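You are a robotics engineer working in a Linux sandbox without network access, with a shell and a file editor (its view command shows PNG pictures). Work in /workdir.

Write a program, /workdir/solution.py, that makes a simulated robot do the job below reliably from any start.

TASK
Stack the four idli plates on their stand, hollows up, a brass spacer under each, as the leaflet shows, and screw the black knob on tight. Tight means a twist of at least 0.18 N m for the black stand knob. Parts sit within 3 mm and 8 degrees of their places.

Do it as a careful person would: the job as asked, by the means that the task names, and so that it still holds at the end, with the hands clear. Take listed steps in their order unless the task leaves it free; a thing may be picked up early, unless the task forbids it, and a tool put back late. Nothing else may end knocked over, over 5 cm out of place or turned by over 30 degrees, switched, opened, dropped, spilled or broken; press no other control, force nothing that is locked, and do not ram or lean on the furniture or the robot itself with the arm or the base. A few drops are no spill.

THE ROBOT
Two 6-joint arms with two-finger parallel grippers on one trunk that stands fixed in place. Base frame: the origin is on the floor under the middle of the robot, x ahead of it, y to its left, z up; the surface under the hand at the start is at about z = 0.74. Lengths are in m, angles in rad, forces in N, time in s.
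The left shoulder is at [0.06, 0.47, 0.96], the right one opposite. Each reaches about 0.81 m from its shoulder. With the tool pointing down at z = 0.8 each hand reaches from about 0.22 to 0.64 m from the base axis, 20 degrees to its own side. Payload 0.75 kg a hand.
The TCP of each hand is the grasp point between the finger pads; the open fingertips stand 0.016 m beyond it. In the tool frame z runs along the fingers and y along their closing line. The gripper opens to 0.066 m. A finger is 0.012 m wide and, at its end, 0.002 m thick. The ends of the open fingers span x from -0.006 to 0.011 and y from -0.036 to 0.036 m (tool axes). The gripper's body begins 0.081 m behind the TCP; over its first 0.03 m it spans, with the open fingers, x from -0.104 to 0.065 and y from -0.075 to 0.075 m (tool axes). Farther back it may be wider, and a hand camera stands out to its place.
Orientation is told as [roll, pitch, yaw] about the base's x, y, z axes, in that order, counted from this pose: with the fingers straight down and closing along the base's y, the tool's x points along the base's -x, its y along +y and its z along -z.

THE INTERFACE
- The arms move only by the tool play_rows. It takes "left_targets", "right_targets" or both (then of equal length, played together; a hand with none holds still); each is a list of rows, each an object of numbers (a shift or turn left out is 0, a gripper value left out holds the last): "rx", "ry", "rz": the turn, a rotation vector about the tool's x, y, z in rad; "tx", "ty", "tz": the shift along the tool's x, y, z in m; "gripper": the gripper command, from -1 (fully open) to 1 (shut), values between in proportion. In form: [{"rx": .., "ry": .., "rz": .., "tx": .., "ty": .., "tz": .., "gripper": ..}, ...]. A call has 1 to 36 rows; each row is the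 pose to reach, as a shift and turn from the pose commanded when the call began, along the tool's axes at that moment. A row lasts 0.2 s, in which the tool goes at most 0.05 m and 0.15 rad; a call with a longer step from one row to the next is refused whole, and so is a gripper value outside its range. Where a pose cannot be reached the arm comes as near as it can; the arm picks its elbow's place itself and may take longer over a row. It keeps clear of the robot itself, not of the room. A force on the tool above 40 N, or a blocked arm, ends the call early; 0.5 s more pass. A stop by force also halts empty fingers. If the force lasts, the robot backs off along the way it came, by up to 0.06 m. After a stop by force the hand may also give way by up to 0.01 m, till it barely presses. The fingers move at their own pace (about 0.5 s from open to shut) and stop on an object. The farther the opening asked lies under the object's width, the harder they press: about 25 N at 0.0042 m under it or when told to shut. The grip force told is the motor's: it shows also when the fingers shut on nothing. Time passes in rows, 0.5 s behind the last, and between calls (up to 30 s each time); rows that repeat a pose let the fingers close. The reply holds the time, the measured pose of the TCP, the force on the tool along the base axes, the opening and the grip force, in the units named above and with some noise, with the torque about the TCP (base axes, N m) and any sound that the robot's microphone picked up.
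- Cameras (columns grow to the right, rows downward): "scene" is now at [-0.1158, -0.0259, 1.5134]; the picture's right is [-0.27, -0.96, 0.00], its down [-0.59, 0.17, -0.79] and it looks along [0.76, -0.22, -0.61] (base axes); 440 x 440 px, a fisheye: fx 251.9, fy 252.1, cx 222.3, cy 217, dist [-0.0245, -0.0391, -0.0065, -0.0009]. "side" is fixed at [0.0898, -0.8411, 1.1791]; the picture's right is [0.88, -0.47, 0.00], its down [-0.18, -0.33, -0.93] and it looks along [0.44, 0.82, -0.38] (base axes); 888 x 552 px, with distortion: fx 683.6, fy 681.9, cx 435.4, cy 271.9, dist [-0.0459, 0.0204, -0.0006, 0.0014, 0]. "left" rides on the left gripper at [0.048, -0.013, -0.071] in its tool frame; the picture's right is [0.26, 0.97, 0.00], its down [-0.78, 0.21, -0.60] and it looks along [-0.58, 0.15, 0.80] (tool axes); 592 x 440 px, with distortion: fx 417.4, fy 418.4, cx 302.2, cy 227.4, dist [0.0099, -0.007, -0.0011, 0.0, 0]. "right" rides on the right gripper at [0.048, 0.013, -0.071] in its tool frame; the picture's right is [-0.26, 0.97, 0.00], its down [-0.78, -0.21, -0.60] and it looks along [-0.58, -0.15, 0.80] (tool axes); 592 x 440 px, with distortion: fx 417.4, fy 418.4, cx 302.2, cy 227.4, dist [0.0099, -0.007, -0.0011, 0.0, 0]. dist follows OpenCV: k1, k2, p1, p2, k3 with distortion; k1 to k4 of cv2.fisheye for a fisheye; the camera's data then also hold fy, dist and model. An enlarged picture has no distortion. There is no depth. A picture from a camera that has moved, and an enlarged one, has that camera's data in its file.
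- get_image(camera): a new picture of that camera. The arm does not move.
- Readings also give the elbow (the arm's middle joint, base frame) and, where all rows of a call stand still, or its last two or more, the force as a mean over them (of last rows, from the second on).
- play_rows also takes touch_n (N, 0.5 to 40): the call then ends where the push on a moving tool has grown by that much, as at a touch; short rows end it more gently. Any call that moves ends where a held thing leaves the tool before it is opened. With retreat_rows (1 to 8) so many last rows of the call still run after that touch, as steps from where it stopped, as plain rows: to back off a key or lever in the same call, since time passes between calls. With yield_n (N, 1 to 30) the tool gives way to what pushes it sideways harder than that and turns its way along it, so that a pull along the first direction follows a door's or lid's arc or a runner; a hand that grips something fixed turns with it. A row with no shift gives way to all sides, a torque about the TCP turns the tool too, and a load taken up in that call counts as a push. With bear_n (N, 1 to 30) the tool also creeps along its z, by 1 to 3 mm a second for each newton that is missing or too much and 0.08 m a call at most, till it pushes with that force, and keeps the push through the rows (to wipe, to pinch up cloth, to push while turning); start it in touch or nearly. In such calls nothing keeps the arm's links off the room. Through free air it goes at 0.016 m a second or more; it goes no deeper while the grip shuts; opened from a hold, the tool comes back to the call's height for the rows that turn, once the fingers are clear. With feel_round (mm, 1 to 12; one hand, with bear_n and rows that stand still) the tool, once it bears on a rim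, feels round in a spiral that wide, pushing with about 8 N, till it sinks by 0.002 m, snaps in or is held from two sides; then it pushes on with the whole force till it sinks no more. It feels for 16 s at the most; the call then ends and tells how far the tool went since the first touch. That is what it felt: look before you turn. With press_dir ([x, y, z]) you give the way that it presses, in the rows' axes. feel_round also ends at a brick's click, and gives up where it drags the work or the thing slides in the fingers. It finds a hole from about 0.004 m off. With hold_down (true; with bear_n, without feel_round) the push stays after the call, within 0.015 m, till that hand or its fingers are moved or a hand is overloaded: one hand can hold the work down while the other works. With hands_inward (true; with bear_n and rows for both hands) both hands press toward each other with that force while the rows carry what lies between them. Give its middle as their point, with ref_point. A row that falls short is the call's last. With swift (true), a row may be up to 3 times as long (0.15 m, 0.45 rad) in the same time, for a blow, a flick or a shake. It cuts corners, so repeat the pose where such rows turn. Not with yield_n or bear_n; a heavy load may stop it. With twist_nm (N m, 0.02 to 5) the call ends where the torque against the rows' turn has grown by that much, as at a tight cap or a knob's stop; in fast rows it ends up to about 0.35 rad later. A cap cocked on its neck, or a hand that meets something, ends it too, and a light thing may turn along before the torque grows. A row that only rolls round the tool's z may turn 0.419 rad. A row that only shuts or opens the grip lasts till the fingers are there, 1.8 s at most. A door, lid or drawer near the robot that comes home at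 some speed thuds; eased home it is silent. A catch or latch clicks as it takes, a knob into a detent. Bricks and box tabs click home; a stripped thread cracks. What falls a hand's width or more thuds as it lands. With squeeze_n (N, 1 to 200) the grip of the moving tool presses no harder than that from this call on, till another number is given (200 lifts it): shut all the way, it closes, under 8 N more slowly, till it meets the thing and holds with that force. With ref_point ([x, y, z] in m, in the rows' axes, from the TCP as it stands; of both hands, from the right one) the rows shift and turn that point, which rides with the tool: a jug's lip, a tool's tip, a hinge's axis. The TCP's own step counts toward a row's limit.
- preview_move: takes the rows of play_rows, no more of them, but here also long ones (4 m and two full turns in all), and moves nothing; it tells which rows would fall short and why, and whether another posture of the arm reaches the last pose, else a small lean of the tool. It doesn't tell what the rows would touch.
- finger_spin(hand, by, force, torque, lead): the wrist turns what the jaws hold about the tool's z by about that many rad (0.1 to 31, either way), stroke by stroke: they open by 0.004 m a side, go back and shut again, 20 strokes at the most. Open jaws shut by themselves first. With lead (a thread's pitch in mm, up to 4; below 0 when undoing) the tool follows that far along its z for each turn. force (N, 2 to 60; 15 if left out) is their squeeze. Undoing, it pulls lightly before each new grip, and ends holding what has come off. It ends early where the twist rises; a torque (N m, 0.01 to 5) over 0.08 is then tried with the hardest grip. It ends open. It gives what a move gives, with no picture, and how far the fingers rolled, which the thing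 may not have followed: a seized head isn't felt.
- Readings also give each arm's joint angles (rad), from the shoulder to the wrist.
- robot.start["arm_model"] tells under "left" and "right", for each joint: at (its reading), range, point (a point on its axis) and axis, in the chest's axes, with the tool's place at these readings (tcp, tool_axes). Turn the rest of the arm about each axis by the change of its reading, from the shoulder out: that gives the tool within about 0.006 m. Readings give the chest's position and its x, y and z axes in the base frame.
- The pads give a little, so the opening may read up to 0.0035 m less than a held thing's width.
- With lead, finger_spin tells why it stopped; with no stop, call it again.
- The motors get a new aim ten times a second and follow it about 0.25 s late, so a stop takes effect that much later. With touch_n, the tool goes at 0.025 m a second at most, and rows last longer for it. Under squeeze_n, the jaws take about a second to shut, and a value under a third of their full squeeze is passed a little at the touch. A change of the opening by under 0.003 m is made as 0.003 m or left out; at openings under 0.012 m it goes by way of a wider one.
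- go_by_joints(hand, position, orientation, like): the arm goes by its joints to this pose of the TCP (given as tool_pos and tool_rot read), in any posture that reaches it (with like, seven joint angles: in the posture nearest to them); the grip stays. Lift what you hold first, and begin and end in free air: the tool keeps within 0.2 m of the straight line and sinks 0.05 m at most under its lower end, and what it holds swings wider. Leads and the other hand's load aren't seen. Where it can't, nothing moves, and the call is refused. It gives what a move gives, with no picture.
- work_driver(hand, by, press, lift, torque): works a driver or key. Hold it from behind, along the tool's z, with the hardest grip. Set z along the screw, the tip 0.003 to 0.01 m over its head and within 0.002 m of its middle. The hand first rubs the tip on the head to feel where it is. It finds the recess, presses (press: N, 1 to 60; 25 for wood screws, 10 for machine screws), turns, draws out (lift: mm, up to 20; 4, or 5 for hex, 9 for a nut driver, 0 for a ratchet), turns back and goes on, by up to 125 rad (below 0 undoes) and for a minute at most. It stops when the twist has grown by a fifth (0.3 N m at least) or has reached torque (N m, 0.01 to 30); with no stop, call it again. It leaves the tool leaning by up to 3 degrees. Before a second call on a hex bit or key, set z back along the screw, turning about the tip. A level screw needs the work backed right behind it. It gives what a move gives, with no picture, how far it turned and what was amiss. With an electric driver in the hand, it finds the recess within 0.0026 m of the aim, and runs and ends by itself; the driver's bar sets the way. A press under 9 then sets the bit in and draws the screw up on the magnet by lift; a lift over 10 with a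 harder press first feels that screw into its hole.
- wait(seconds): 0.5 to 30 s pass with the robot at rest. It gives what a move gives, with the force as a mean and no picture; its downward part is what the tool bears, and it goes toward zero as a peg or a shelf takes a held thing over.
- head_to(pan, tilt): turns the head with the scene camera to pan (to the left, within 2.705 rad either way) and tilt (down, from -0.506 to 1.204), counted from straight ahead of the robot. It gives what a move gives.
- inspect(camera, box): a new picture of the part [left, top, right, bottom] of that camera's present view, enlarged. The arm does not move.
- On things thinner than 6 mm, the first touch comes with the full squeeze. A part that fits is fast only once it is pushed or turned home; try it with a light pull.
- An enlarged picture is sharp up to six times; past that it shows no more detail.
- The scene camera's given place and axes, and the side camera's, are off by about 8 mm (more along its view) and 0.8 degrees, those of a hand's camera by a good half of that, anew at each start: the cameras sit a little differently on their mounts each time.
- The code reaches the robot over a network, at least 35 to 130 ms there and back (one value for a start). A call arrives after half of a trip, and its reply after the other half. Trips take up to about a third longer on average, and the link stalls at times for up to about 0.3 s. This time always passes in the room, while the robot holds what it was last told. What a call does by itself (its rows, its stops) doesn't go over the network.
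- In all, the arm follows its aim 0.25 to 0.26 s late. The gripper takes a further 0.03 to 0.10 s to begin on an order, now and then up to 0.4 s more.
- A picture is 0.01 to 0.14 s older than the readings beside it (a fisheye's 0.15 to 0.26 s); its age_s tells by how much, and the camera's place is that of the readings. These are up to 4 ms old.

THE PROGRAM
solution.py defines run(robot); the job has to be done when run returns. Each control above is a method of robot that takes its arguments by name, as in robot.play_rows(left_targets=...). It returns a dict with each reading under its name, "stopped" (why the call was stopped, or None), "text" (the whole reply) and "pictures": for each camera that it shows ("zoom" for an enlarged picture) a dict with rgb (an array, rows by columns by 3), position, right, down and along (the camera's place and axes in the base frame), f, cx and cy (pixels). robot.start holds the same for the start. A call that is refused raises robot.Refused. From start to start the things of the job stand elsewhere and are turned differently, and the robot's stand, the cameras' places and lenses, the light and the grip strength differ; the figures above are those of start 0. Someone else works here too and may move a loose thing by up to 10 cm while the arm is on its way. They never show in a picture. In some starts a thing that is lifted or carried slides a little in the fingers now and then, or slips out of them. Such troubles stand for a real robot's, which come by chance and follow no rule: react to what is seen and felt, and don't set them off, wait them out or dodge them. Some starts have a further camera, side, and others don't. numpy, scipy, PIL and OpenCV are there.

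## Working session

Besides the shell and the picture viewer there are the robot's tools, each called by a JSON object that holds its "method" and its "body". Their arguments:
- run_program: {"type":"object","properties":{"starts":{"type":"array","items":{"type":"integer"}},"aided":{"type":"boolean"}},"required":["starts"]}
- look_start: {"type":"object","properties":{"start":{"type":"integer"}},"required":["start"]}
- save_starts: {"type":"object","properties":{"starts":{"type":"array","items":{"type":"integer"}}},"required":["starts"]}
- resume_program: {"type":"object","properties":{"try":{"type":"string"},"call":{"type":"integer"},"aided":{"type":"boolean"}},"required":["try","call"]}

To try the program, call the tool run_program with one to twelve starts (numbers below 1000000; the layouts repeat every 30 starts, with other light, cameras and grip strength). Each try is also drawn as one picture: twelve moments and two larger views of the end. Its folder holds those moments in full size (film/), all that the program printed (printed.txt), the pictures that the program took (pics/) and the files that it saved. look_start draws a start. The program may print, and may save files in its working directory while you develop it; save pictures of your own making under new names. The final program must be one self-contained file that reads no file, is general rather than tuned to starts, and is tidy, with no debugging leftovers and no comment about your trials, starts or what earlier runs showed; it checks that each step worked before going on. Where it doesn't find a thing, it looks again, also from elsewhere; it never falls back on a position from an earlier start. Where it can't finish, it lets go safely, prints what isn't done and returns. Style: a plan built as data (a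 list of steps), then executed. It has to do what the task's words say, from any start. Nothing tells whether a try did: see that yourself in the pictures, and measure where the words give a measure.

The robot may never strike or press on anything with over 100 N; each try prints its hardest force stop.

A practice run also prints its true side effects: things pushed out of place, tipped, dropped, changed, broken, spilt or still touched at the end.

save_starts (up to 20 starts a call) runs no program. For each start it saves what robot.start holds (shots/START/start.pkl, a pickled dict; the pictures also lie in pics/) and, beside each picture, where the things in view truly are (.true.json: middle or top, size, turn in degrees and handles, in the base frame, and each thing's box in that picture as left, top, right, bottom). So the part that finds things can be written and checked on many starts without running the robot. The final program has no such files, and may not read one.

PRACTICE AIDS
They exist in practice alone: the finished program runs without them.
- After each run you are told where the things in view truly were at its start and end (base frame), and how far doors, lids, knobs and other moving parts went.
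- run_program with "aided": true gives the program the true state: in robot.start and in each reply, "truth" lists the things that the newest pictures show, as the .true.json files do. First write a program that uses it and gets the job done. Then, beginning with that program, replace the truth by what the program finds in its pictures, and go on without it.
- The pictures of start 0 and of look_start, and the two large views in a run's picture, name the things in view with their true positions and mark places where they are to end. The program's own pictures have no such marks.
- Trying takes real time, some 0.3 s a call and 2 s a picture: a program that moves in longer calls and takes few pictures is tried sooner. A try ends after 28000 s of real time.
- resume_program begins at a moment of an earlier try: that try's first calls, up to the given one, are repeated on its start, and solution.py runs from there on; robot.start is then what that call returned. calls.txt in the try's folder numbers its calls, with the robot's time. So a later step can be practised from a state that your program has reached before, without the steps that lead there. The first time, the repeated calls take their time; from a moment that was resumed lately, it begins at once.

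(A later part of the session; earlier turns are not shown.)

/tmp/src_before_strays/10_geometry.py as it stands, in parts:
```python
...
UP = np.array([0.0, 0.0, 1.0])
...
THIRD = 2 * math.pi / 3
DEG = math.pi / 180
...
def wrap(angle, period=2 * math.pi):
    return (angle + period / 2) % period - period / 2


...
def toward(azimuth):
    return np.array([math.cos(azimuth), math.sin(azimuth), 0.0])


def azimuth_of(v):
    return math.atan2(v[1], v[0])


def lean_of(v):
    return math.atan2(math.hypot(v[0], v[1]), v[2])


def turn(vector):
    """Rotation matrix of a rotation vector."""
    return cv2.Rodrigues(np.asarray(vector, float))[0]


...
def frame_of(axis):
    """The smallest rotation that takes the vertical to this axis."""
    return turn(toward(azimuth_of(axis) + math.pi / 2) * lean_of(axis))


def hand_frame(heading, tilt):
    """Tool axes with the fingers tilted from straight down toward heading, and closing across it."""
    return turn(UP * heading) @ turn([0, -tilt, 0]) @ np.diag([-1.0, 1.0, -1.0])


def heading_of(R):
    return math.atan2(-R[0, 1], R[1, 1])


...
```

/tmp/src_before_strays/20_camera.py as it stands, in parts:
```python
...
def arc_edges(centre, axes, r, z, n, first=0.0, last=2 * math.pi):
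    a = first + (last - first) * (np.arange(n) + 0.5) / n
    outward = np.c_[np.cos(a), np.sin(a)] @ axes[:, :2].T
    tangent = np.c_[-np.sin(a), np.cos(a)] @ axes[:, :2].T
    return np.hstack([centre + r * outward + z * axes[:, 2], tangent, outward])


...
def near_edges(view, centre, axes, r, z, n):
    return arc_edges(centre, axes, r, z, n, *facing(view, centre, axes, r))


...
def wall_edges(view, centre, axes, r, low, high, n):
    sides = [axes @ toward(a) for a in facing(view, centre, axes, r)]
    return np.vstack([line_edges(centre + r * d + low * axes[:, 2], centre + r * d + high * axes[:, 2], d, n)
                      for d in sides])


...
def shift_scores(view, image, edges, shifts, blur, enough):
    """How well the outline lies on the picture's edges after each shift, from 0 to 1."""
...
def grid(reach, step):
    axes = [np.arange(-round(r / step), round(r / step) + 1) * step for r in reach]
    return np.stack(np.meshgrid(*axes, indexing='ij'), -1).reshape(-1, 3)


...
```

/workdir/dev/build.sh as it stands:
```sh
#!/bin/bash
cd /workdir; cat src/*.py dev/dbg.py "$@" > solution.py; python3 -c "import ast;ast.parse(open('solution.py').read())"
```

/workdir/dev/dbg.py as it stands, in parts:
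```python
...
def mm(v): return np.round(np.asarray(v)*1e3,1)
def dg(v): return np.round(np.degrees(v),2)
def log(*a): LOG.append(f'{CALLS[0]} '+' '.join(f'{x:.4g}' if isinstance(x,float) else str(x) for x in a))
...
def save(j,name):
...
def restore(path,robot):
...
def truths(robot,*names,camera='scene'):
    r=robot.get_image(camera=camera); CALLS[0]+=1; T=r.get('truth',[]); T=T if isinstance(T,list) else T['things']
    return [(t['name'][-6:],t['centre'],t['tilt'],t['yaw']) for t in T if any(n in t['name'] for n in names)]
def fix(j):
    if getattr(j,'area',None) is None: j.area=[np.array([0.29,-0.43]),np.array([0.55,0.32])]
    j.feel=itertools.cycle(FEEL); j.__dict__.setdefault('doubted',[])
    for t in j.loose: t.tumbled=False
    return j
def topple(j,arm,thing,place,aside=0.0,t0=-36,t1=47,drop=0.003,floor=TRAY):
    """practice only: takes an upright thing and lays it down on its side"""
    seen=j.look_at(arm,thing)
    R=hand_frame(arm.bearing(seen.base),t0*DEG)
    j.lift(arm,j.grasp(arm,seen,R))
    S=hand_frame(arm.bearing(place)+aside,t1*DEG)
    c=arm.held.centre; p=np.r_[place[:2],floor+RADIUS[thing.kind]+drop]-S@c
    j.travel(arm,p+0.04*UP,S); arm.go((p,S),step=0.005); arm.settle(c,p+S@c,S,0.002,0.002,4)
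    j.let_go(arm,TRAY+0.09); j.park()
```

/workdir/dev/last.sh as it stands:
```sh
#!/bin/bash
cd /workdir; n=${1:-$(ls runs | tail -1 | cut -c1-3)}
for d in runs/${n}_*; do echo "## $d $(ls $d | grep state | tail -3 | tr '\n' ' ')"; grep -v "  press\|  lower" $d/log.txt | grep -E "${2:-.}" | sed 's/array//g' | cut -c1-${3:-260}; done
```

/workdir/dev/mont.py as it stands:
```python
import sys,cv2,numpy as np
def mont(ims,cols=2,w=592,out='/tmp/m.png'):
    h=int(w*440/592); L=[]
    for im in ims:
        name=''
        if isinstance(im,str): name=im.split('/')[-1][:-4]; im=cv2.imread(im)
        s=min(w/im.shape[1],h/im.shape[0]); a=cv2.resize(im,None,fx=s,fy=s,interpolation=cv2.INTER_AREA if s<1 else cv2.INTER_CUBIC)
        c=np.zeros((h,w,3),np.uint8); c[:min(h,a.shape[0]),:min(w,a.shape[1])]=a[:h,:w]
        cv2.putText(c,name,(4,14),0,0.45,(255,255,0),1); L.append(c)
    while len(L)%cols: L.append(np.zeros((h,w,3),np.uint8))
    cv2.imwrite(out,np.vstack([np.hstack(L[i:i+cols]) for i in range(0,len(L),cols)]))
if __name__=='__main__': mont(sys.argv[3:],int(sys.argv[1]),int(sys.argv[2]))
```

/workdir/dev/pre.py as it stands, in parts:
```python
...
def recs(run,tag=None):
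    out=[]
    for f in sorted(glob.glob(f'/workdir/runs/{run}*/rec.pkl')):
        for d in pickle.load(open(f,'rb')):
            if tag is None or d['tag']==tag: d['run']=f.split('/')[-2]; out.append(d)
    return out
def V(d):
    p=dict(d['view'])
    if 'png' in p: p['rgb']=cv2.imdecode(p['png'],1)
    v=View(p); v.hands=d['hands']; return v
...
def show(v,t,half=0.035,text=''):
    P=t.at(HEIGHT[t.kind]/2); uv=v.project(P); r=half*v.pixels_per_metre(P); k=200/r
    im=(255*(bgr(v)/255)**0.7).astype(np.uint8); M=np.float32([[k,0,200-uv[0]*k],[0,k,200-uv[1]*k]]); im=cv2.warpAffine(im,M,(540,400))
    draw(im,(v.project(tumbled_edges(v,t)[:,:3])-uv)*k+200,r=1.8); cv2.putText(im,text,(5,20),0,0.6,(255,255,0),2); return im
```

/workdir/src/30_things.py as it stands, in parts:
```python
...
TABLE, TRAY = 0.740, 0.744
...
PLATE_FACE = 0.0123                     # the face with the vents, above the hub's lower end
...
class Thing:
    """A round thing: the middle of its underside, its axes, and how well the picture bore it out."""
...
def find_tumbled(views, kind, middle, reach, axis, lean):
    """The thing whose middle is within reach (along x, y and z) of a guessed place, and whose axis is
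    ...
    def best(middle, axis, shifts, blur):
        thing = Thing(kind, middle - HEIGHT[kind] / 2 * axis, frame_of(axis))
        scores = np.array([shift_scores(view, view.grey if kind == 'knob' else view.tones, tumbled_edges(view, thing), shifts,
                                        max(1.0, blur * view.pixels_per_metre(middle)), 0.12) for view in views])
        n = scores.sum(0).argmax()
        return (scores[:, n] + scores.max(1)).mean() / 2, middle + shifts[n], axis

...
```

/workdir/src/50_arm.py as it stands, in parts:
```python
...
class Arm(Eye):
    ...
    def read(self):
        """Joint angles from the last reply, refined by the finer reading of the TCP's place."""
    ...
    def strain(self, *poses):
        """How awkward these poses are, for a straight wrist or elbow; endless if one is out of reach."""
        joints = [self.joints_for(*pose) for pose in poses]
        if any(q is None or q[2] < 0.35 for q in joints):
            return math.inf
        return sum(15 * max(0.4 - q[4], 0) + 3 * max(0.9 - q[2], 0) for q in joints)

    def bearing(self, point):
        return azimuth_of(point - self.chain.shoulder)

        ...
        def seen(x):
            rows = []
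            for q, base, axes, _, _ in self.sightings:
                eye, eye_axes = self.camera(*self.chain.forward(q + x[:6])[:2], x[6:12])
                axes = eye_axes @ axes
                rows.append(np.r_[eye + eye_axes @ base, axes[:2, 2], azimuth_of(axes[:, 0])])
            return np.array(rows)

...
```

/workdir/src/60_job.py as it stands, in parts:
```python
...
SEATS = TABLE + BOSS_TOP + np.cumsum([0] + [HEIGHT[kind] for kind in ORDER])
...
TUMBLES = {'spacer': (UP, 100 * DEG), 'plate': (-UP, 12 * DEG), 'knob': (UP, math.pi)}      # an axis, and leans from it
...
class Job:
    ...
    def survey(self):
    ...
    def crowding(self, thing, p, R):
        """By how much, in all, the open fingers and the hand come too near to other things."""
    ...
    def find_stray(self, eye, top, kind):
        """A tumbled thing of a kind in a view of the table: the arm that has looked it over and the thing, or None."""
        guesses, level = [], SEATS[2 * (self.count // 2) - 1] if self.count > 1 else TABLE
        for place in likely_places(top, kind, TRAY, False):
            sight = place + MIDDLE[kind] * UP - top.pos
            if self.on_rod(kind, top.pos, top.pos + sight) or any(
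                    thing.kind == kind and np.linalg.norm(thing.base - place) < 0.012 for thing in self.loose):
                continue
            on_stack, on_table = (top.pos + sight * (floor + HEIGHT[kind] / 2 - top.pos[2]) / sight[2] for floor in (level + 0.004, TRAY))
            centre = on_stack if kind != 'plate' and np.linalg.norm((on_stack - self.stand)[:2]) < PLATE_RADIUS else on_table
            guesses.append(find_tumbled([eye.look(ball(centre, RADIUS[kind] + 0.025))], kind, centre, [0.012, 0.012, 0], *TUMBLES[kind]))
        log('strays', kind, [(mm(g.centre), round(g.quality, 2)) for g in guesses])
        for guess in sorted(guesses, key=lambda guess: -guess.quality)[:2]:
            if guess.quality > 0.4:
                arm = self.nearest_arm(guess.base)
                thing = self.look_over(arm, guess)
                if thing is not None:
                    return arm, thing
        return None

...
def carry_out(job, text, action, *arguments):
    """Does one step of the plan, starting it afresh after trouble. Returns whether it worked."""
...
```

```bash
cd /workdir && dev/last.sh
```

```text
## runs/031_start5 state_0810_up.pkl 
650 survey [382.7 -48.9 740. ] [('knob', ([ 415.8, -317.5]), 0.72)]
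652 top plate [-0.8 -0.8  0.3] [0.13 0.02] -5.47 12
656 rod [381.8 -49.2] [-0.1  0.6  1. ] 0.9280672
658 look knob [ 6.6 -6.8 -8.4] [-0. -0.] 0.5625
660 look knob [  5.3 -12.7  -4.1] [ 0.06 -0.05] 0.3125
660 TROUBLE knob the knob does not stand where it seemed to 12
675 survey [382.7 -48.9 740. ] []
681 strays knob [(([ 426.1, -323.5,  758.5]), 0.76), (([688.3,  30.5, 758.5]), 0.35), (([582.4, 691.9, 758.5]), 0.38), (([ 584.3, -692.9,  758.5]), 0.37), (([ 513.5, -679.3,  758.5]), 0.3), (([763.5,  -4.3, 758.5]), 0.28)]
685 looked over [ 426.6 -323.   758.5] 180 -90 0.57450914
685 across 18 [-38. 142.] -1.85
687 close [0.2 0.2 0. ] 0.5939 180
701 settle [-0.7 -0.1 -1.6]
702 width 0.03
703 spot [ 380. -280.  740.] 0.04692081 0.07148 2.4 45 96.89
723 survey [382.7 -48.9 740. ] []
729 strays knob [(([ 367.6, -282.5,  758.5]), 0.68), (([688.3,  30.5, 758.5]), 0.35), (([581.3, 693.6, 758.5]), 0.36), (([ 658.5, -741.2,  758.5]), 0.4), (([ 581.8, -711.3,  758.5]), 0.38), (([ 509.8, -677.8,  758.5]), 0.35)]
733 looked over [ 366.1 -281.5  760.8] 95.73 167.2 0.5754843
733 across 3.681 [ 45.   -50.73] -42.85
735 close [-0.2  0.3  0. ] 0.5685 95.73
737 settle [-0.1 -0.8 -0.8]
738 width 0.03
739 spot [ 450. -280.  740.] 0.046097722 0.07345 0 -38 12.38
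755 survey [382.7 -48.9 740. ] [('knob', ([ 450.3, -279.3]), 0.91)]
757 top plate [-0.5 -0.8  0.5] [0.02 0.03] -0.62 12
761 rod [382.4 -49. ] [0.1 0.6 0.6] 0.8787972
763 look knob [-0.6  0.5  1. ] [-0.01 -0.02] 0.9219
763 grip 0.1441 0.02 0
765 close [0.2 0.3 0.1] 0.9062 0.01
779 settle [-0.6  0.4  0.3]
780 width 0.03
783 still 0.6023 0.6023 [0. 0.]
784 held [-0.1 -0.1 -0.3] [ 0.03 -0.55  0.  ] 0.7667 0.03
797 hover [ 0.   0.5 -1.4]
802 knob depth [-0.  -0.2  5.7]
808 top plate [-0.1  1.   0.3] [-0.01  0.07] -1.89 12
809 top knob [-0.3 -0.5  6.1] 0.8281
809 True
810 [(' plate', [0.381, -0.049, 0.858], 0, 134.0), (' plate', [0.381, -0.049, 0.782], 0, 15.0), (' plate', [0.381, -0.049, 0.896], 0, 70.0), (' plate', [0.381, -0.048, 0.82], 0, -45.0), ('d knob', [0.381, -0.049, 0.927], 0, 161.0)]
```

```bash
cd /workdir && ls runs/022_start1[01] | grep state | tr '\n' ' '; dev/last.sh 022 "TROUBLE|survey" 330 | head -24; wc -l runs/022_start1[01]/calls.txt; tail -1 runs/022_start10/log.txt | cut -c1-100
```

```text
state_0017_1.pkl state_0035_2.pkl state_0052_3.pkl state_0069_4.pkl state_0119_5.pkl state_0167_6.pkl state_0207_8.pkl state_0255_9.pkl state_0307_11.pkl state_0414_12.pkl state_0449_14.pkl state_0516_15.pkl state_0560_17.pkl state_0646_18.pkl state_0647_19.pkl state_0017_1.pkl state_0035_2.pkl state_0052_3.pkl state_0071_4.pkl state_0112_5.pkl state_0160_6.pkl state_0204_8.pkl state_0261_9.pkl state_0314_11.pkl state_0348_12.pkl state_0422_14.pkl state_0455_15.pkl state_0502_17.pkl state_0579_18.pkl state_0580_19.pkl ## runs/022_start10 state_0560_17.pkl state_0646_18.pkl state_0647_19.pkl 
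17 survey [473.5 -57.7 740. ] [('spacer', ([303.7, 166.8]), 0.93), ('spacer', ([363.6, 165.7]), 0.93), ('spacer', ([ 290.8, -230.1]), 0.97), ('spacer', ([ 351. , -227.1]), 0.98), ('plate', ([345.1, 303.3]), 12), ('plate', ([ 336.6, -365.5]), 12), ('plate', ([ 506.9, -284.9]), 12), ('plate', ([530. , 321.6]), 12), ('knob', ([ 480
52 survey [477.7 -56.  740. ] [('spacer', ([303.7, 165.3]), 0.93), ('spacer', ([363.7, 165.2]), 0.93), ('spacer', ([ 297.6, -231.2]), 0.98), ('spacer', ([ 357.8, -227.3]), 0.97), ('plate', ([ 345.8, -365.9]), 12), ('plate', ([342.9, 302.2]), 12), ('plate', ([ 515.1, -283. ]), 12), ('plate', ([527.3, 323.5]), 12), ('knob', ([ 490
323 TROUBLE put plate 3 on the rod stopped in row 5 (left hand): the held thing left the tool; the commanded pose is now the measured one 22
343 survey [381.3 -44.4 740. ] [('plate', ([353.6, 244.6]), 12), ('plate', ([527.4, 323.5]), 12), ('knob', ([ 490.8, -413.6]), 0.97)]
467 TROUBLE put plate 4 on the rod stopped in row 5 (left hand): the held thing left the tool; the commanded pose is now the measured one 19
480 survey [381.9 -43.2 740. ] [('plate', ([526.2, 324.3]), 12), ('knob', ([ 490.8, -413.6]), 0.98)]
## runs/022_start11 state_0502_17.pkl state_0579_18.pkl state_0580_19.pkl 
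17 survey [520.3  15.7 740. ] [('spacer', ([333.2, 241.7]), 0.91), ('spacer', ([392.4, 242.5]), 0.93), ('spacer', ([ 352.7, -172.1]), 0.95), ('spacer', ([ 411.8, -176.4]), 0.95), ('plate', ([ 380.1, -309.3]), 12), ('plate', ([ 556.4, -251. ]), 12), ('plate', ([370.2, 378.4]), 12), ('plate', ([542.9, 309. ]), 12), ('knob', ([ 513
52 survey [522.    6.1 740. ] [('spacer', ([332.1, 233.9]), 0.92), ('spacer', ([392.1, 235. ]), 0.93), ('spacer', ([ 353. , -183.2]), 0.97), ('spacer', ([ 412.8, -187.6]), 0.97), ('plate', ([369.6, 371.5]), 12), ('plate', ([ 381.5, -322.2]), 12), ('plate', ([ 559.6, -264. ]), 12), ('plate', ([543.3, 301.3]), 12), ('knob', ([ 517
## runs/022_start12 state_0392_14.pkl state_0441_15.pkl state_0626_x.pkl 
17 survey [422.9 -50.  740. ] [('spacer', ([283.6,  92.4]), 0.95), ('spacer', ([342.5,  94.8]), 0.93), ('spacer', ([ 278.5, -285. ]), 0.97), ('spacer', ([ 337.9, -287.2]), 0.96), ('plate', ([ 311.8, -423. ]), 12), ('plate', ([315.4, 229.1]), 12), ('plate', ([ 485.6, -358.1]), 12), ('plate', ([489.2, 165.1]), 12), ('knob', ([ 454
52 survey [431.4 -33.2 740. ] [('spacer', ([288.3, 108. ]), 0.92), ('spacer', ([347.9, 111.5]), 0.93), ('spacer', ([ 288.3, -271.7]), 0.97), ('spacer', ([ 348.5, -273.1]), 0.97), ('plate', ([ 323.6, -409.6]), 12), ('plate', ([496. , 185.2]), 12), ('plate', ([ 498.8, -342.2]), 12), ('plate', ([318.8, 246.8]), 12), ('knob', ([ 469
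466 TROUBLE set the knob on the rod the knob has slid in the fingers 16
482 survey [384.2 -47.2 740. ] [('knob', ([ 468.7, -488.9]), 0.8)]
498 TROUBLE set the knob on the rod the knob has slid in the fingers 16
514 survey [384.2 -47.2 740. ] [('knob', ([ 466.5, -489. ]), 0.78)]
535 TROUBLE set the knob on the rod the knob has slid in the fingers 16
551 survey [384.2 -47.2 740. ] [('knob', ([ 466.9, -488.4]), 0.8)]
580 TROUBLE set the knob on the rod the knob has slid in the fingers 16
596 survey [384.2 -47.2 740. ] [('knob', ([ 465.1, -487.8]), 0.8)]
619 TROUBLE set the knob on the rod the knob has slid in the fingers 16
## runs/022_start13 state_0491_17.pkl state_0574_18.pkl state_0575_19.pkl 
17 survey [407.2 -29.6 740. ] [('spacer', ([298.5, 198. ]), 0.91), ('spacer', ([357.2, 189.4]), 0.91), ('spacer', ([ 308.8, -227.3]), 0.96), ('spacer', ([ 368.5, -227.7]), 0.97), ('plate', ([355.8, 325.9]), 12), ('plate', ([517.2, 231.6]), 12), ('plate', ([ 521.7, -292.9]), 12), ('plate', ([ 347.7, -363.7]), 12), ('knob', ([ 499
  647 runs/022_start10/calls.txt
  580 runs/022_start11/calls.txt
 1227 total
646 ===== take the hands clear 707
```

```bash
cd /workdir && sed -i 's/if guess.quality > 0.4:/if guess.quality > 0.45:/' src/60_job.py && cat > dev/s1.py <<'EOF'
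@guarded
def run(robot):
    j=fix(restore('/workdir/runs/022_start11/state_0160_6.pkl',robot))
    j.survey()
    L,Rr=j.arms
    sp=sorted([t for t in j.loose if t.kind=='spacer'],key=lambda t:t.base[1])
    pl=sorted([t for t in j.loose if t.kind=='plate'],key=lambda t:-t.base[1])
    topple(j,Rr,sp[0],np.array([0.40,-0.30,TRAY]),0.3,-36,44)
    topple(j,L,sp[1],j.stand+[0,0.04,0],0,0,40,0.02,SEATS[1]+PLATE_FACE)
    topple(j,L,sp[2],pl[0].base+0.042*toward(pl[0].yaw+THIRD/2),0,-20,40,0.01,TRAY+PLATE_FACE)
    log('MESS',truths(robot,'spacer')); save(j,'mess')
    j.survey()
    log(carry_out(j,'spacer',Job.stack,'spacer'))
    log(truths(robot,'spacer'))
    save(j,'up')
EOF
dev/build.sh dev/s1.py
```

```text
(no output)
```

{"method": "resume_program", "body": {"try": "022_start11", "call": 160, "aided": true}}

```text
start 11: the program ran to its end; ended at 178 s after 24 calls; force stops 0; side effects: none; picture: runs/032_start11/film.png
truly, at the start (base frame, m): idli stand foot middle [0.521, 0.006, 0.83], turned -111.0 degrees; brass spacer middle [0.33, 0.234, 0.751], turned -89.0 degrees; idli plate middle [0.368, 0.372, 0.755], turned -89.0 degrees; brass spacer middle [0.352, -0.184, 0.751], turned -94.0 degrees; idli plate middle [0.381, -0.323, 0.755], turned -69.0 degrees; brass spacer middle [0.39, 0.235, 0.751], turned -89.0 degrees; idli plate middle [0.542, 0.302, 0.755], turned -39.0 degrees; brass spacer middle [0.412, -0.188, 0.751], turned -94.0 degrees; idli plate middle [0.56, -0.265, 0.755], turned -19.0 degrees; black stand knob middle [0.517, -0.39, 0.758], turned -94.0 degrees; orange drying tray middle [0.47, -0.288, 0.746], turned -94.0 degrees; green drying tray middle [0.454, 0.331, 0.746], turned -89.0 degrees
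truly, at the end (base frame, m): idli stand foot middle [0.362, -0.039, 0.83], turned -108.0 degrees; brass spacer middle [0.33, 0.234, 0.751], turned -89.0 degrees; idli plate middle [0.368, 0.372, 0.755], turned -89.0 degrees; brass spacer middle [0.361, -0.039, 0.763], turned -45.0 degrees; idli plate middle [0.361, -0.039, 0.782], turned 10.0 degrees; brass spacer middle [0.39, 0.235, 0.751], turned -89.0 degrees; idli plate middle [0.542, 0.302, 0.755], turned -39.0 degrees; brass spacer middle [0.412, -0.188, 0.751], turned -94.0 degrees; idli plate middle [0.56, -0.265, 0.755], turned -19.0 degrees; black stand knob middle [0.517, -0.39, 0.758], turned -94.0 degrees; orange drying tray middle [0.47, -0.288, 0.746], turned -94.0 degrees; green drying tray middle [0.454, 0.331, 0.746], turned -89.0 degrees; idli stand leaflet middle [0.78, 0.03, 0.873], turned -90.0 degrees; yellow napkin middle [0.661, -0.56, 0.746], its own corners [[0.586, -0.558, 0.741], [0.484, -0.654, 0.742], [0.671, -0.498, 0.742], [0.855, -0.493, 0.749]], 54% lying open
~~~^^^^^^^^^^^^^^^^^^^^^^^^^^^^^^^^^^^
  File "solution.py", line 915, in go
    path = self.track(waypoints, step)
  File "solution.py", line 894, in track
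    raise Trouble(f'the {self.side} arm cannot reach {np.round(p1, 3)}')
<run_path>.Trouble: the right arm cannot reach [ 0.42  -0.181  0.76 ]
```

```bash
cd /workdir && dev/last.sh "" . 330
```

```text
## runs/032_start11 
178 survey [362.2 -38.5 740. ] [('spacer', ([332.1, 233.9]), 0.92), ('spacer', ([392.1, 235. ]), 0.93), ('spacer', ([ 412.8, -187.6]), 0.97), ('plate', ([369.6, 371.5]), 12), ('plate', ([ 559.5, -264. ]), 12), ('plate', ([543.3, 301.3]), 12), ('knob', ([ 517. , -388.7]), 0.98)]
180 look spacer [ 0.4  0.5 -0.4] [-0.03  0.01] 0.9891
182 close [-0.3  0.1  0.3] 0.9674 0.18
184 Traceback (most recent call last):
  File "solution.py", line 1901, in run
    try: f(robot)
         ~^^^^^^^
  File "solution.py", line 1956, in run
    topple(j,Rr,sp[0],np.([0.40,-0.30,TRAY]),0.3,-36,44)
    ~~~~~~^^^^^^^^^^^^^^^^^^^^^^^^^^^^^^^^^^^^^^^^^^^^^^^^^^^
  File "solution.py", line 1944, in topple
    j.lift(arm,j.grasp(arm,seen,R))
               ~~~~~~~^^^^^^^^^^^^
  File "solution.py", line 1495, in grasp
    arm.go((grip - R @ point, R), step=0.004)
    ~~~~~~^^^^^^^^^^^^^^^^^^^^^^^^^^^^^^^^^^^
  File "solution.py", line 915, in go
    path = self.track(waypoints, step)
  File "solution.py", line 894, in track
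    raise Trouble(f'the {self.side} arm cannot reach {np.round(p1, 3)}')
<run_path>.Trouble: the right arm cannot reach [ 0.42  -0.181  0.76 ]
```

```bash
cd /workdir && sed -i 's/np.array(\[0.40,-0.30,TRAY\]),0.3,-36,44/np.array([0.39,-0.33,TRAY]),0.3,44,-34/; s/j.stand+\[0,0.04,0\],0,0,40/j.stand+[0,0.04,0],0,-10,40/' dev/s1.py; dev/build.sh dev/s1.py
```

```text
(no output)
```

{"method": "resume_program", "body": {"try": "022_start11", "call": 160, "aided": true}}

```text
start 11: the program ran to its end; ended at 174 s after 22 calls; force stops 0; side effects: none; picture: runs/033_start11/film.png
truly, at the start (base frame, m): idli stand foot middle [0.521, 0.006, 0.83], turned -111.0 degrees; brass spacer middle [0.33, 0.234, 0.751], turned -89.0 degrees; idli plate middle [0.368, 0.372, 0.755], turned -89.0 degrees; brass spacer middle [0.352, -0.184, 0.751], turned -94.0 degrees; idli plate middle [0.381, -0.323, 0.755], turned -69.0 degrees; brass spacer middle [0.39, 0.235, 0.751], turned -89.0 degrees; idli plate middle [0.542, 0.302, 0.755], turned -39.0 degrees; brass spacer middle [0.412, -0.188, 0.751], turned -94.0 degrees; idli plate middle [0.56, -0.265, 0.755], turned -19.0 degrees; black stand knob middle [0.517, -0.39, 0.758], turned -94.0 degrees; orange drying tray middle [0.47, -0.288, 0.746], turned -94.0 degrees; green drying tray middle [0.454, 0.331, 0.746], turned -89.0 degrees
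truly, at the end (base frame, m): idli stand foot middle [0.362, -0.039, 0.83], turned -108.0 degrees; brass spacer middle [0.33, 0.234, 0.751], turned -89.0 degrees; idli plate middle [0.368, 0.372, 0.755], turned -89.0 degrees; idli plate middle [0.361, -0.039, 0.782], turned 10.0 degrees; brass spacer middle [0.39, 0.235, 0.751], turned -89.0 degrees; idli plate middle [0.542, 0.302, 0.755], turned -39.0 degrees; brass spacer middle [0.412, -0.188, 0.751], turned -94.0 degrees; idli plate middle [0.56, -0.265, 0.755], turned -19.0 degrees; black stand knob middle [0.517, -0.39, 0.758], turned -94.0 degrees; orange drying tray middle [0.47, -0.288, 0.746], turned -94.0 degrees; green drying tray middle [0.454, 0.331, 0.746], turned -89.0 degrees; idli stand leaflet middle [0.78, 0.03, 0.873], turned -90.0 degrees
^^^^^^^^^^^^^^^^^^^^^^^^^^^^^^^^^^^^^^
  File "solution.py", line 915, in go
    path = self.track(waypoints, step)
  File "solution.py", line 894, in track
    raise Trouble(f'the {self.side} arm cannot reach {np.round(p1, 3)}')
<run_path>.Trouble: the right arm cannot reach [ 0.409 -0.191  0.774]
```

```bash
cd /workdir && dev/last.sh "" . 330
```

```text
## runs/033_start11 
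178 survey [362.2 -38.5 740. ] [('spacer', ([332.1, 233.9]), 0.93), ('spacer', ([392.1, 235. ]), 0.93), ('spacer', ([ 412.8, -187.6]), 0.95), ('plate', ([369.6, 371.5]), 12), ('plate', ([ 559.5, -264. ]), 12), ('plate', ([543.3, 301.3]), 12), ('knob', ([ 517. , -388.7]), 0.98)]
180 look spacer [ 0.5  0.2 -0.2] [-0.02  0.02] 0.9674
182 close [-0.1 -0.2 -1.4] 1 0.03
182 Traceback (most recent call last):
  File "solution.py", line 1901, in run
    try: f(robot)
         ~^^^^^^^
  File "solution.py", line 1956, in run
    topple(j,Rr,sp[0],np.([0.39,-0.33,TRAY]),0.3,44,-34)
    ~~~~~~^^^^^^^^^^^^^^^^^^^^^^^^^^^^^^^^^^^^^^^^^^^^^^^^^^^
  File "solution.py", line 1944, in topple
    j.lift(arm,j.grasp(arm,seen,R))
               ~~~~~~~^^^^^^^^^^^^
  File "solution.py", line 1493, in grasp
    arm.go((grip + 0.012 * way - R @ point, R), step=0.01)
    ~~~~~~^^^^^^^^^^^^^^^^^^^^^^^^^^^^^^^^^^^^^^^^^^^^^^^^
  File "solution.py", line 915, in go
    path = self.track(waypoints, step)
  File "solution.py", line 894, in track
    raise Trouble(f'the {self.side} arm cannot reach {np.round(p1, 3)}')
<run_path>.Trouble: the right arm cannot reach [ 0.409 -0.191  0.774]
```

```bash
cd /workdir && python3 - <<'EOF'
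p='dev/dbg.py'; s=open(p).read()
s=s.replace("    R=hand_frame(arm.bearing(seen.base),t0*DEG)\n","    def best(P,t,a0): return min((hand_frame(arm.bearing(P)+a,t*DEG) for a in np.arange(-2.6,2.6,0.2)),key=lambda R:arm.strain((P+0.015*UP,R),(P+0.07*UP,R))+0.3*abs(wrap(heading_of(R)-arm.bearing(P)-a0))+400*j.crowding(Thing('spacer',P),P+0.015*UP,R))\n    R=best(seen.base,t0,0)\n")
s=s.replace("    S=hand_frame(arm.bearing(place)+aside,t1*DEG)\n","    S=best(np.r_[place[:2],floor+drop],t1,aside)\n")
open(p,'w').write(s)
EOF
dev/build.sh dev/s1.py
```

```text
(no output)
```

{"method": "resume_program", "body": {"try": "022_start11", "call": 160, "aided": true}}

```text
start 11: the program ran to its end; ended at 455 s after 240 calls; force stops 0; side effects: none; picture: runs/034_start11/film.png
truly, at the start (base frame, m): idli stand foot middle [0.521, 0.006, 0.83], turned -111.0 degrees; brass spacer middle [0.33, 0.234, 0.751], turned -89.0 degrees; idli plate middle [0.368, 0.372, 0.755], turned -89.0 degrees; brass spacer middle [0.352, -0.184, 0.751], turned -94.0 degrees; idli plate middle [0.381, -0.323, 0.755], turned -69.0 degrees; brass spacer middle [0.39, 0.235, 0.751], turned -89.0 degrees; idli plate middle [0.542, 0.302, 0.755], turned -39.0 degrees; brass spacer middle [0.412, -0.188, 0.751], turned -94.0 degrees; idli plate middle [0.56, -0.265, 0.755], turned -19.0 degrees; black stand knob middle [0.517, -0.39, 0.758], turned -94.0 degrees; orange drying tray middle [0.47, -0.288, 0.746], turned -94.0 degrees; green drying tray middle [0.454, 0.331, 0.746], turned -89.0 degrees
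truly, at the end (base frame, m): idli stand foot middle [0.362, -0.039, 0.83], turned -108.0 degrees; brass spacer middle [0.362, -0.04, 0.801], turned 17.0 degrees; idli plate middle [0.368, 0.372, 0.755], turned -89.0 degrees; idli plate middle [0.361, -0.039, 0.782], turned 11.0 degrees; brass spacer middle [0.336, 0.409, 0.766], turned -131.0 degrees; idli plate middle [0.542, 0.302, 0.755], turned -39.0 degrees; brass spacer middle [0.389, -0.331, 0.752], turned -53.0 degrees; idli plate middle [0.56, -0.265, 0.755], turned -19.0 degrees; black stand knob middle [0.517, -0.39, 0.758], turned -94.0 degrees; orange drying tray middle [0.47, -0.288, 0.746], turned -94.0 degrees; green drying tray middle [0.454, 0.331, 0.746], turned -89.0 degrees
```

```bash
cd /workdir && dev/last.sh "" . 330
```

```text
## runs/034_start11 state_0234_mess.pkl state_0400_up.pkl 
178 survey [362.2 -38.5 740. ] [('spacer', ([332.1, 233.9]), 0.93), ('spacer', ([392.1, 235. ]), 0.93), ('spacer', ([ 412.8, -187.6]), 0.96), ('plate', ([369.6, 371.5]), 12), ('plate', ([ 559.5, -264. ]), 12), ('plate', ([543.3, 301.3]), 12), ('knob', ([ 517. , -388.7]), 0.98)]
180 look spacer [ 0.5  0.2 -0. ] [-0.03  0.02] 0.9783
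182 close [ 0.2  0.2 -0.4] 0.9877 0.1
194 settle [-0.7 -0.4 -0.3]
195 width 0.0157
203 look spacer [ 0.2  0.2 -0.4] [-0.07 -0.  ] 0.9674
205 close [-0.2  0.1  0.3] 0.9674 0.07
209 settle [-0.7  0.4  0.8]
210 width 0.0166
220 look spacer [ 0.1  0.1 -0.3] [-0.05 -0.03] 1
222 close [-0.1 -0.1  0.3] 0.9891 0.17
226 settle [-0.  -0.7  0.2]
227 width 0.0166
234 MESS [('spacer', [0.355, 0.009, 0.792], 90, -168.0), ('spacer', [0.336, 0.409, 0.766], 90, -131.0), ('spacer', [0.389, -0.331, 0.752], 90, -53.0)]
255 survey [362.3 -38.7 740. ] [('plate', ([369.6, 371.5]), 12), ('plate', ([ 559.5, -264. ]), 12), ('plate', ([543.3, 301.3]), 12), ('knob', ([ 517. , -388.7]), 0.97)]
261 strays spacer [(([ 386.9, -326.9,  751.5]), 0.65), (([349.4, 418.3, 751.5]), 0.65), (([362.2,   9.6, 782.5]), 0.61), (([ 488. , -636.4,  751.5]), 0.55), (([584.6, 240. , 751.5]), 0.54), (([534. , 374.9, 751.5]), 0.55)]
265 looked over [ 389.7 -328.9  753.3] 94.91 -141.3 0.36746636
270 looked over [352.4 418.  760. ] 90.87 48.38 0.3836
284 strays spacer [(([360.8,   0.2, 782.5]), 0.59), (([360.6,   0.5, 782.5]), 0.59), (([270.4, 274.3, 751.5]), 0.47), (([608. , 186. , 751.5]), 0.58), (([419.9, 183.4, 751.5]), 0.51), (([477.6, 184.4, 751.5]), 0.57)]
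287 farther 0.05
289 looked over [355.6   9.2 795. ] 80.02 15.22 0.3416
294 looked over [357.3   9.2 792.8] 90.57 101.8 0.5799
294 across 12.07 [ 45.   -45.57] -20.8
296 close [-1.   0.5  0. ] 0.5337 90.57
306 settle [-0.2  0.5  0.4]
307 width 0.0157
308 spot [490. 140. 740.] 0.047565747 0.1995 2.4 -38 7.48
336 survey [362.3 -38.8 740. ] [('spacer', ([485.3, 137.8]), 0.86), ('plate', ([369.6, 371.5]), 12), ('plate', ([ 559.5, -264. ]), 12), ('plate', ([543.3, 301.3]), 12), ('knob', ([ 517. , -388.7]), 0.97)]
341 strays spacer [(([ 386.9, -326.9,  751.5]), 0.65), (([349.4, 418.3, 751.5]), 0.65), (([ 488. , -636.7,  751.5]), 0.55), (([585.3, 240.4, 751.5]), 0.55), (([567.5, 233.1, 751.5]), 0.55)]
345 looked over [ 389.9 -329.2  753.2] 95.81 -143.7 0.3694925
350 looked over [352.4 417.8 760. ] 90.87 48.38 0.3832
352 top plate [ 0.6 -0.3 -1.8] [-0.17 -0.28] 0.71 12
356 rod [363.  -40.2] [ 0.1 -1.1 -1.8] 1.2788275
358 look spacer [ 4.7  0.2 -5.2] [-0.03 -0.04] 0.913
358 grip 3.087 24.99 -10
360 close [-0.7  0.2  0.6] 0.9457 0.11
370 settle [0.7 0.3 0.3]
371 width 0.0163
373 held [-0.9  0.  -0.4] [-0.21 -0.09 -0.  ] 0.9259 0.0163
375 still 0.6311 0.6311 [0. 2.]
376 held [ 0.1  0.  -0.1] [ 0.11 -0.17  0.  ] 0.9636 0.0163
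384 hover [-0.1 -0.3  1.3]
390 through 1.1833907
398 top plate [ 0.   0.6 -1.3] [-0.12 -0.27] -0.06 12
399 top spacer [ 0.7 -1.4 -0.7] 0.837
399 True
400 [('spacer', [0.362, -0.04, 0.801], 0, 17.0), ('spacer', [0.336, 0.409, 0.766], 90, -131.0), ('spacer', [0.389, -0.331, 0.752], 90, -53.0)]
```

```bash
cd /workdir && cat > /tmp/v.py <<'EOF'
exec(open('/workdir/dev/pre.py').read())
R=recs('034','look_over')[:8]; ims=[]
for a,b in zip(R[::2],R[1::2]):
    g=a['loc']['guess']; g=Thing('spacer',g['base'],g['axes']); c=g.centre
    if c[1]>0.4: c=np.array([0.338,0.409,0.766])
    vs=[V(a),V(b)]; t=find_tumbled(vs,'spacer',c,[0.014]*3,*TUMBLES['spacer'])
    ims+=[show(v,t,0.022,f"{a['call']} {t.quality:.2f}") for v in vs]; print(mm(t.centre),dg(lean_of(t.axis)),dg(azimuth_of(t.axis)),t.quality)
mont(ims,4,400)
EOF
python3 /tmp/v.py; sed -n 131,202p src/20_camera.py
```

```text
[ 389.7 -328.9  753.3] 94.91 -141.32 0.36746636
[338.  408.7 767. ] 90.57 -41.73 0.6401765657861699
[355.6   9.2 795. ] 80.02 15.22 0.34157136465673926
[357.3   9.2 792.8] 90.57 101.78 0.5798526443383947
def outline(view, edges):
    """Picture points and outward normals of an outline model."""
    uv = view.project(edges[:, :3])
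    t = view.project(edges[:, :3] + 1e-5 * edges[:, 3:6]) - uv
    normal = t[:, ::-1] * [1, -1] / (np.linalg.norm(t, axis=1, keepdims=True) + 1e-12)
    outward = view.project(edges[:, :3] + 1e-5 * edges[:, 6:9]) - uv
    return uv, normal * np.where((normal * outward).sum(1) < 0, -1, 1)[:, None]


def edge_steps(image, uv, normal, reach, smooth):
    """The offset along each normal to the best step within reach, and that step's height.
    In a grey image only steps from dark inside to light outside count."""
    s = np.arange(-reach - 3 * smooth, reach + 3 * smooth + 0.01, 0.5)
    line = uv[:, None] + s[:, None] * normal[:, None]
    aside = smooth * (normal[:, ::-1] * [1, -1])[:, None]
    profile = sum(sample(image, line + k * aside) for k in (-1, 0, 1)) / 3
    d = gaussian_filter1d(profile, 2 * smooth, axis=1, order=1, mode='nearest') * 5 * smooth
    d = np.maximum(d, 0) if image.ndim == 2 else np.sqrt((d ** 2).mean(2))
    peak = np.zeros(d.shape, bool)
    peak[:, 1:-1] = (d[:, 1:-1] >= d[:, :-2]) & (d[:, 1:-1] > d[:, 2:])
    score = np.where(peak & (np.abs(s) <= reach), np.sqrt(d) * np.exp(-0.5 * (s / reach) ** 2), 0)
    k = np.clip(score.argmax(1), 1, len(s) - 2)
    a, b, c = (d[np.arange(len(uv)), k + i] for i in (-1, 0, 1))
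    return s[k] + 0.5 * np.clip((c - a) / 2 / np.maximum(2 * b - a - c, 1e-9), -1, 1), b * (score.max(1) > 0)


def shift_scores(view, image, edges, shifts, blur, enough):
    """How well the outline lies on the picture's edges after each shift, from 0 to 1."""
    smooth = cv2.GaussianBlur(image, (0, 0), blur)
    gu, gv = (cv2.Sobel(smooth, -1, *order, ksize=1) * 1.25 * blur for order in ((1, 0), (0, 1)))
    normal = outline(view, edges)[1].astype(np.float32)
    nu, nv = (normal[:, i] if image.ndim == 2 else normal[:, i, None] for i in (0, 1))
    scores = []
    for batch in np.array_split(shifts, 1 + len(shifts) // 2000):
        uv = view.project(edges[:, :3] + batch[:, None])
        u, v = sample(gu, uv), sample(gv, uv)
        across, along = u * nu + v * nv, u * nv - v * nu
        if image.ndim == 3:
            across, along = np.sqrt((across ** 2).mean(2)), np.sqrt((along ** 2).mean(2))
        step = np.maximum(across - np.abs(along), 0)
        scores.append((step / (step + enough) * view.inside(uv)).mean(1))
    return np.concatenate(scores)


def grid(reach, step):
    axes = [np.arange(-round(r / step), round(r / step) + 1) * step for r in reach]
    return np.stack(np.meshgrid(*axes, indexing='ij'), -1).reshape(-1, 3)


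def fit_outline(view, image, model, start, prior, spread, reaches, least, smooth=1.0):
    """Draws model(x) onto the picture's edges. Returns x, its covariance, and for each visible
    point of the outline whether an edge lies on it (nan for the hidden ones)."""
    x = np.array(start, float)
    for reach in reaches:
        edges = model(x)
        uv, normal = outline(view, edges)
        offset, height = edge_steps(image, uv, normal, reach, smooth)
        seen = view.shows(edges[:, :3])
        use = seen & (height > least)
        target = uv + offset[:, None] * normal
        scatter = max(0.3 * smooth, reach / 8)
        x, cov, r = robust_fit(lambda x: ((view.project(model(x)[:, :3]) - target) * normal).sum(1)[use] / scatter,
                               x, prior, np.array(spread) / 3, 3)
    hits = np.where(seen, 0.0, np.nan)
    hits[use] = np.abs(r) * scatter < smooth
    return x, cov, hits


def share(hits):
    seen = ~np.isnan(hits)
    return hits[seen].mean() if seen.sum() >= 0.25 * len(hits) else 0.0
```

View /tmp/m.png

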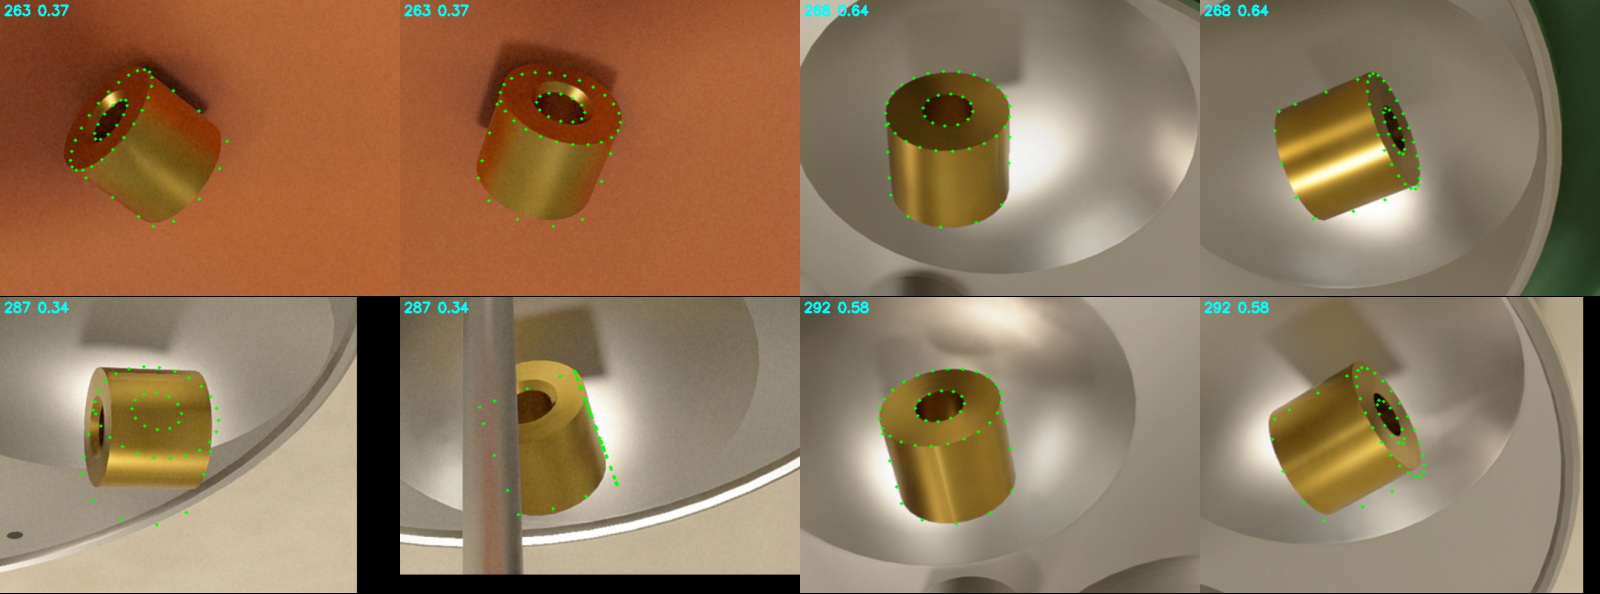

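```bash
cd /workdir && cat > /tmp/v.py <<'EOF'
exec(open('/workdir/dev/pre.py').read())
R=recs('034','look_over')
def ax(l,a): return turn(UP*a*DEG)@turn([0,l*DEG,0])@UP
for k,c,axis in ((0,[.3897,-.3289,.753],ax(90,-143)),(1,[.3897,-.3289,.753],ax(90,-143)),(5,[.3565,.009,.7928],ax(90,102)),(2,[.338,.4087,.767],ax(90,-41)),(6,[.3573,.0092,.7928],ax(90,102))):
    v=V(R[k]); c=np.array(c)
    if (v.pos-c)@axis<0: axis=-axis
    A=frame_of(axis); b=c-0.0075*axis
    e=np.vstack([arc_edges(b,A,0.009,0.015,40),wall_edges(v,b,A,0.009,0.001,0.014,8),near_edges(v,b,A,0.009,0,16)])
    sh=grid([0.003]*3,0.00025); s=shift_scores(v,v.tones,e,sh,1.2,0.05); b=b+sh[s.argmax()]
    print(k,s.max().round(2),[round(float(shift_scores(v,v.tones,arc_edges(b,A,r*1e-3,0.015,40),grid([0.0003]*3,0.00015),1.0,0.08).max()),2) for r in np.arange(3.2,5.5,0.2)])
EOF
python3 /tmp/v.py
```

```text
0 0.72 [0.4, 0.38, 0.33, 0.32, 0.33, 0.32, 0.39, 0.49, 0.53, 0.47, 0.39, 0.33]
1 0.71 [0.39, 0.41, 0.4, 0.36, 0.31, 0.32, 0.38, 0.51, 0.61, 0.54, 0.39, 0.32]
5 0.52 [0.32, 0.35, 0.33, 0.29, 0.28, 0.27, 0.34, 0.45, 0.45, 0.42, 0.37, 0.28]
2 0.88 [0.38, 0.53, 0.68, 0.62, 0.37, 0.29, 0.23, 0.18, 0.11, 0.04, 0.04, 0.04]
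6 0.81 [0.57, 0.75, 0.82, 0.75, 0.47, 0.33, 0.28, 0.21, 0.13, 0.07, 0.03, 0.02]
```

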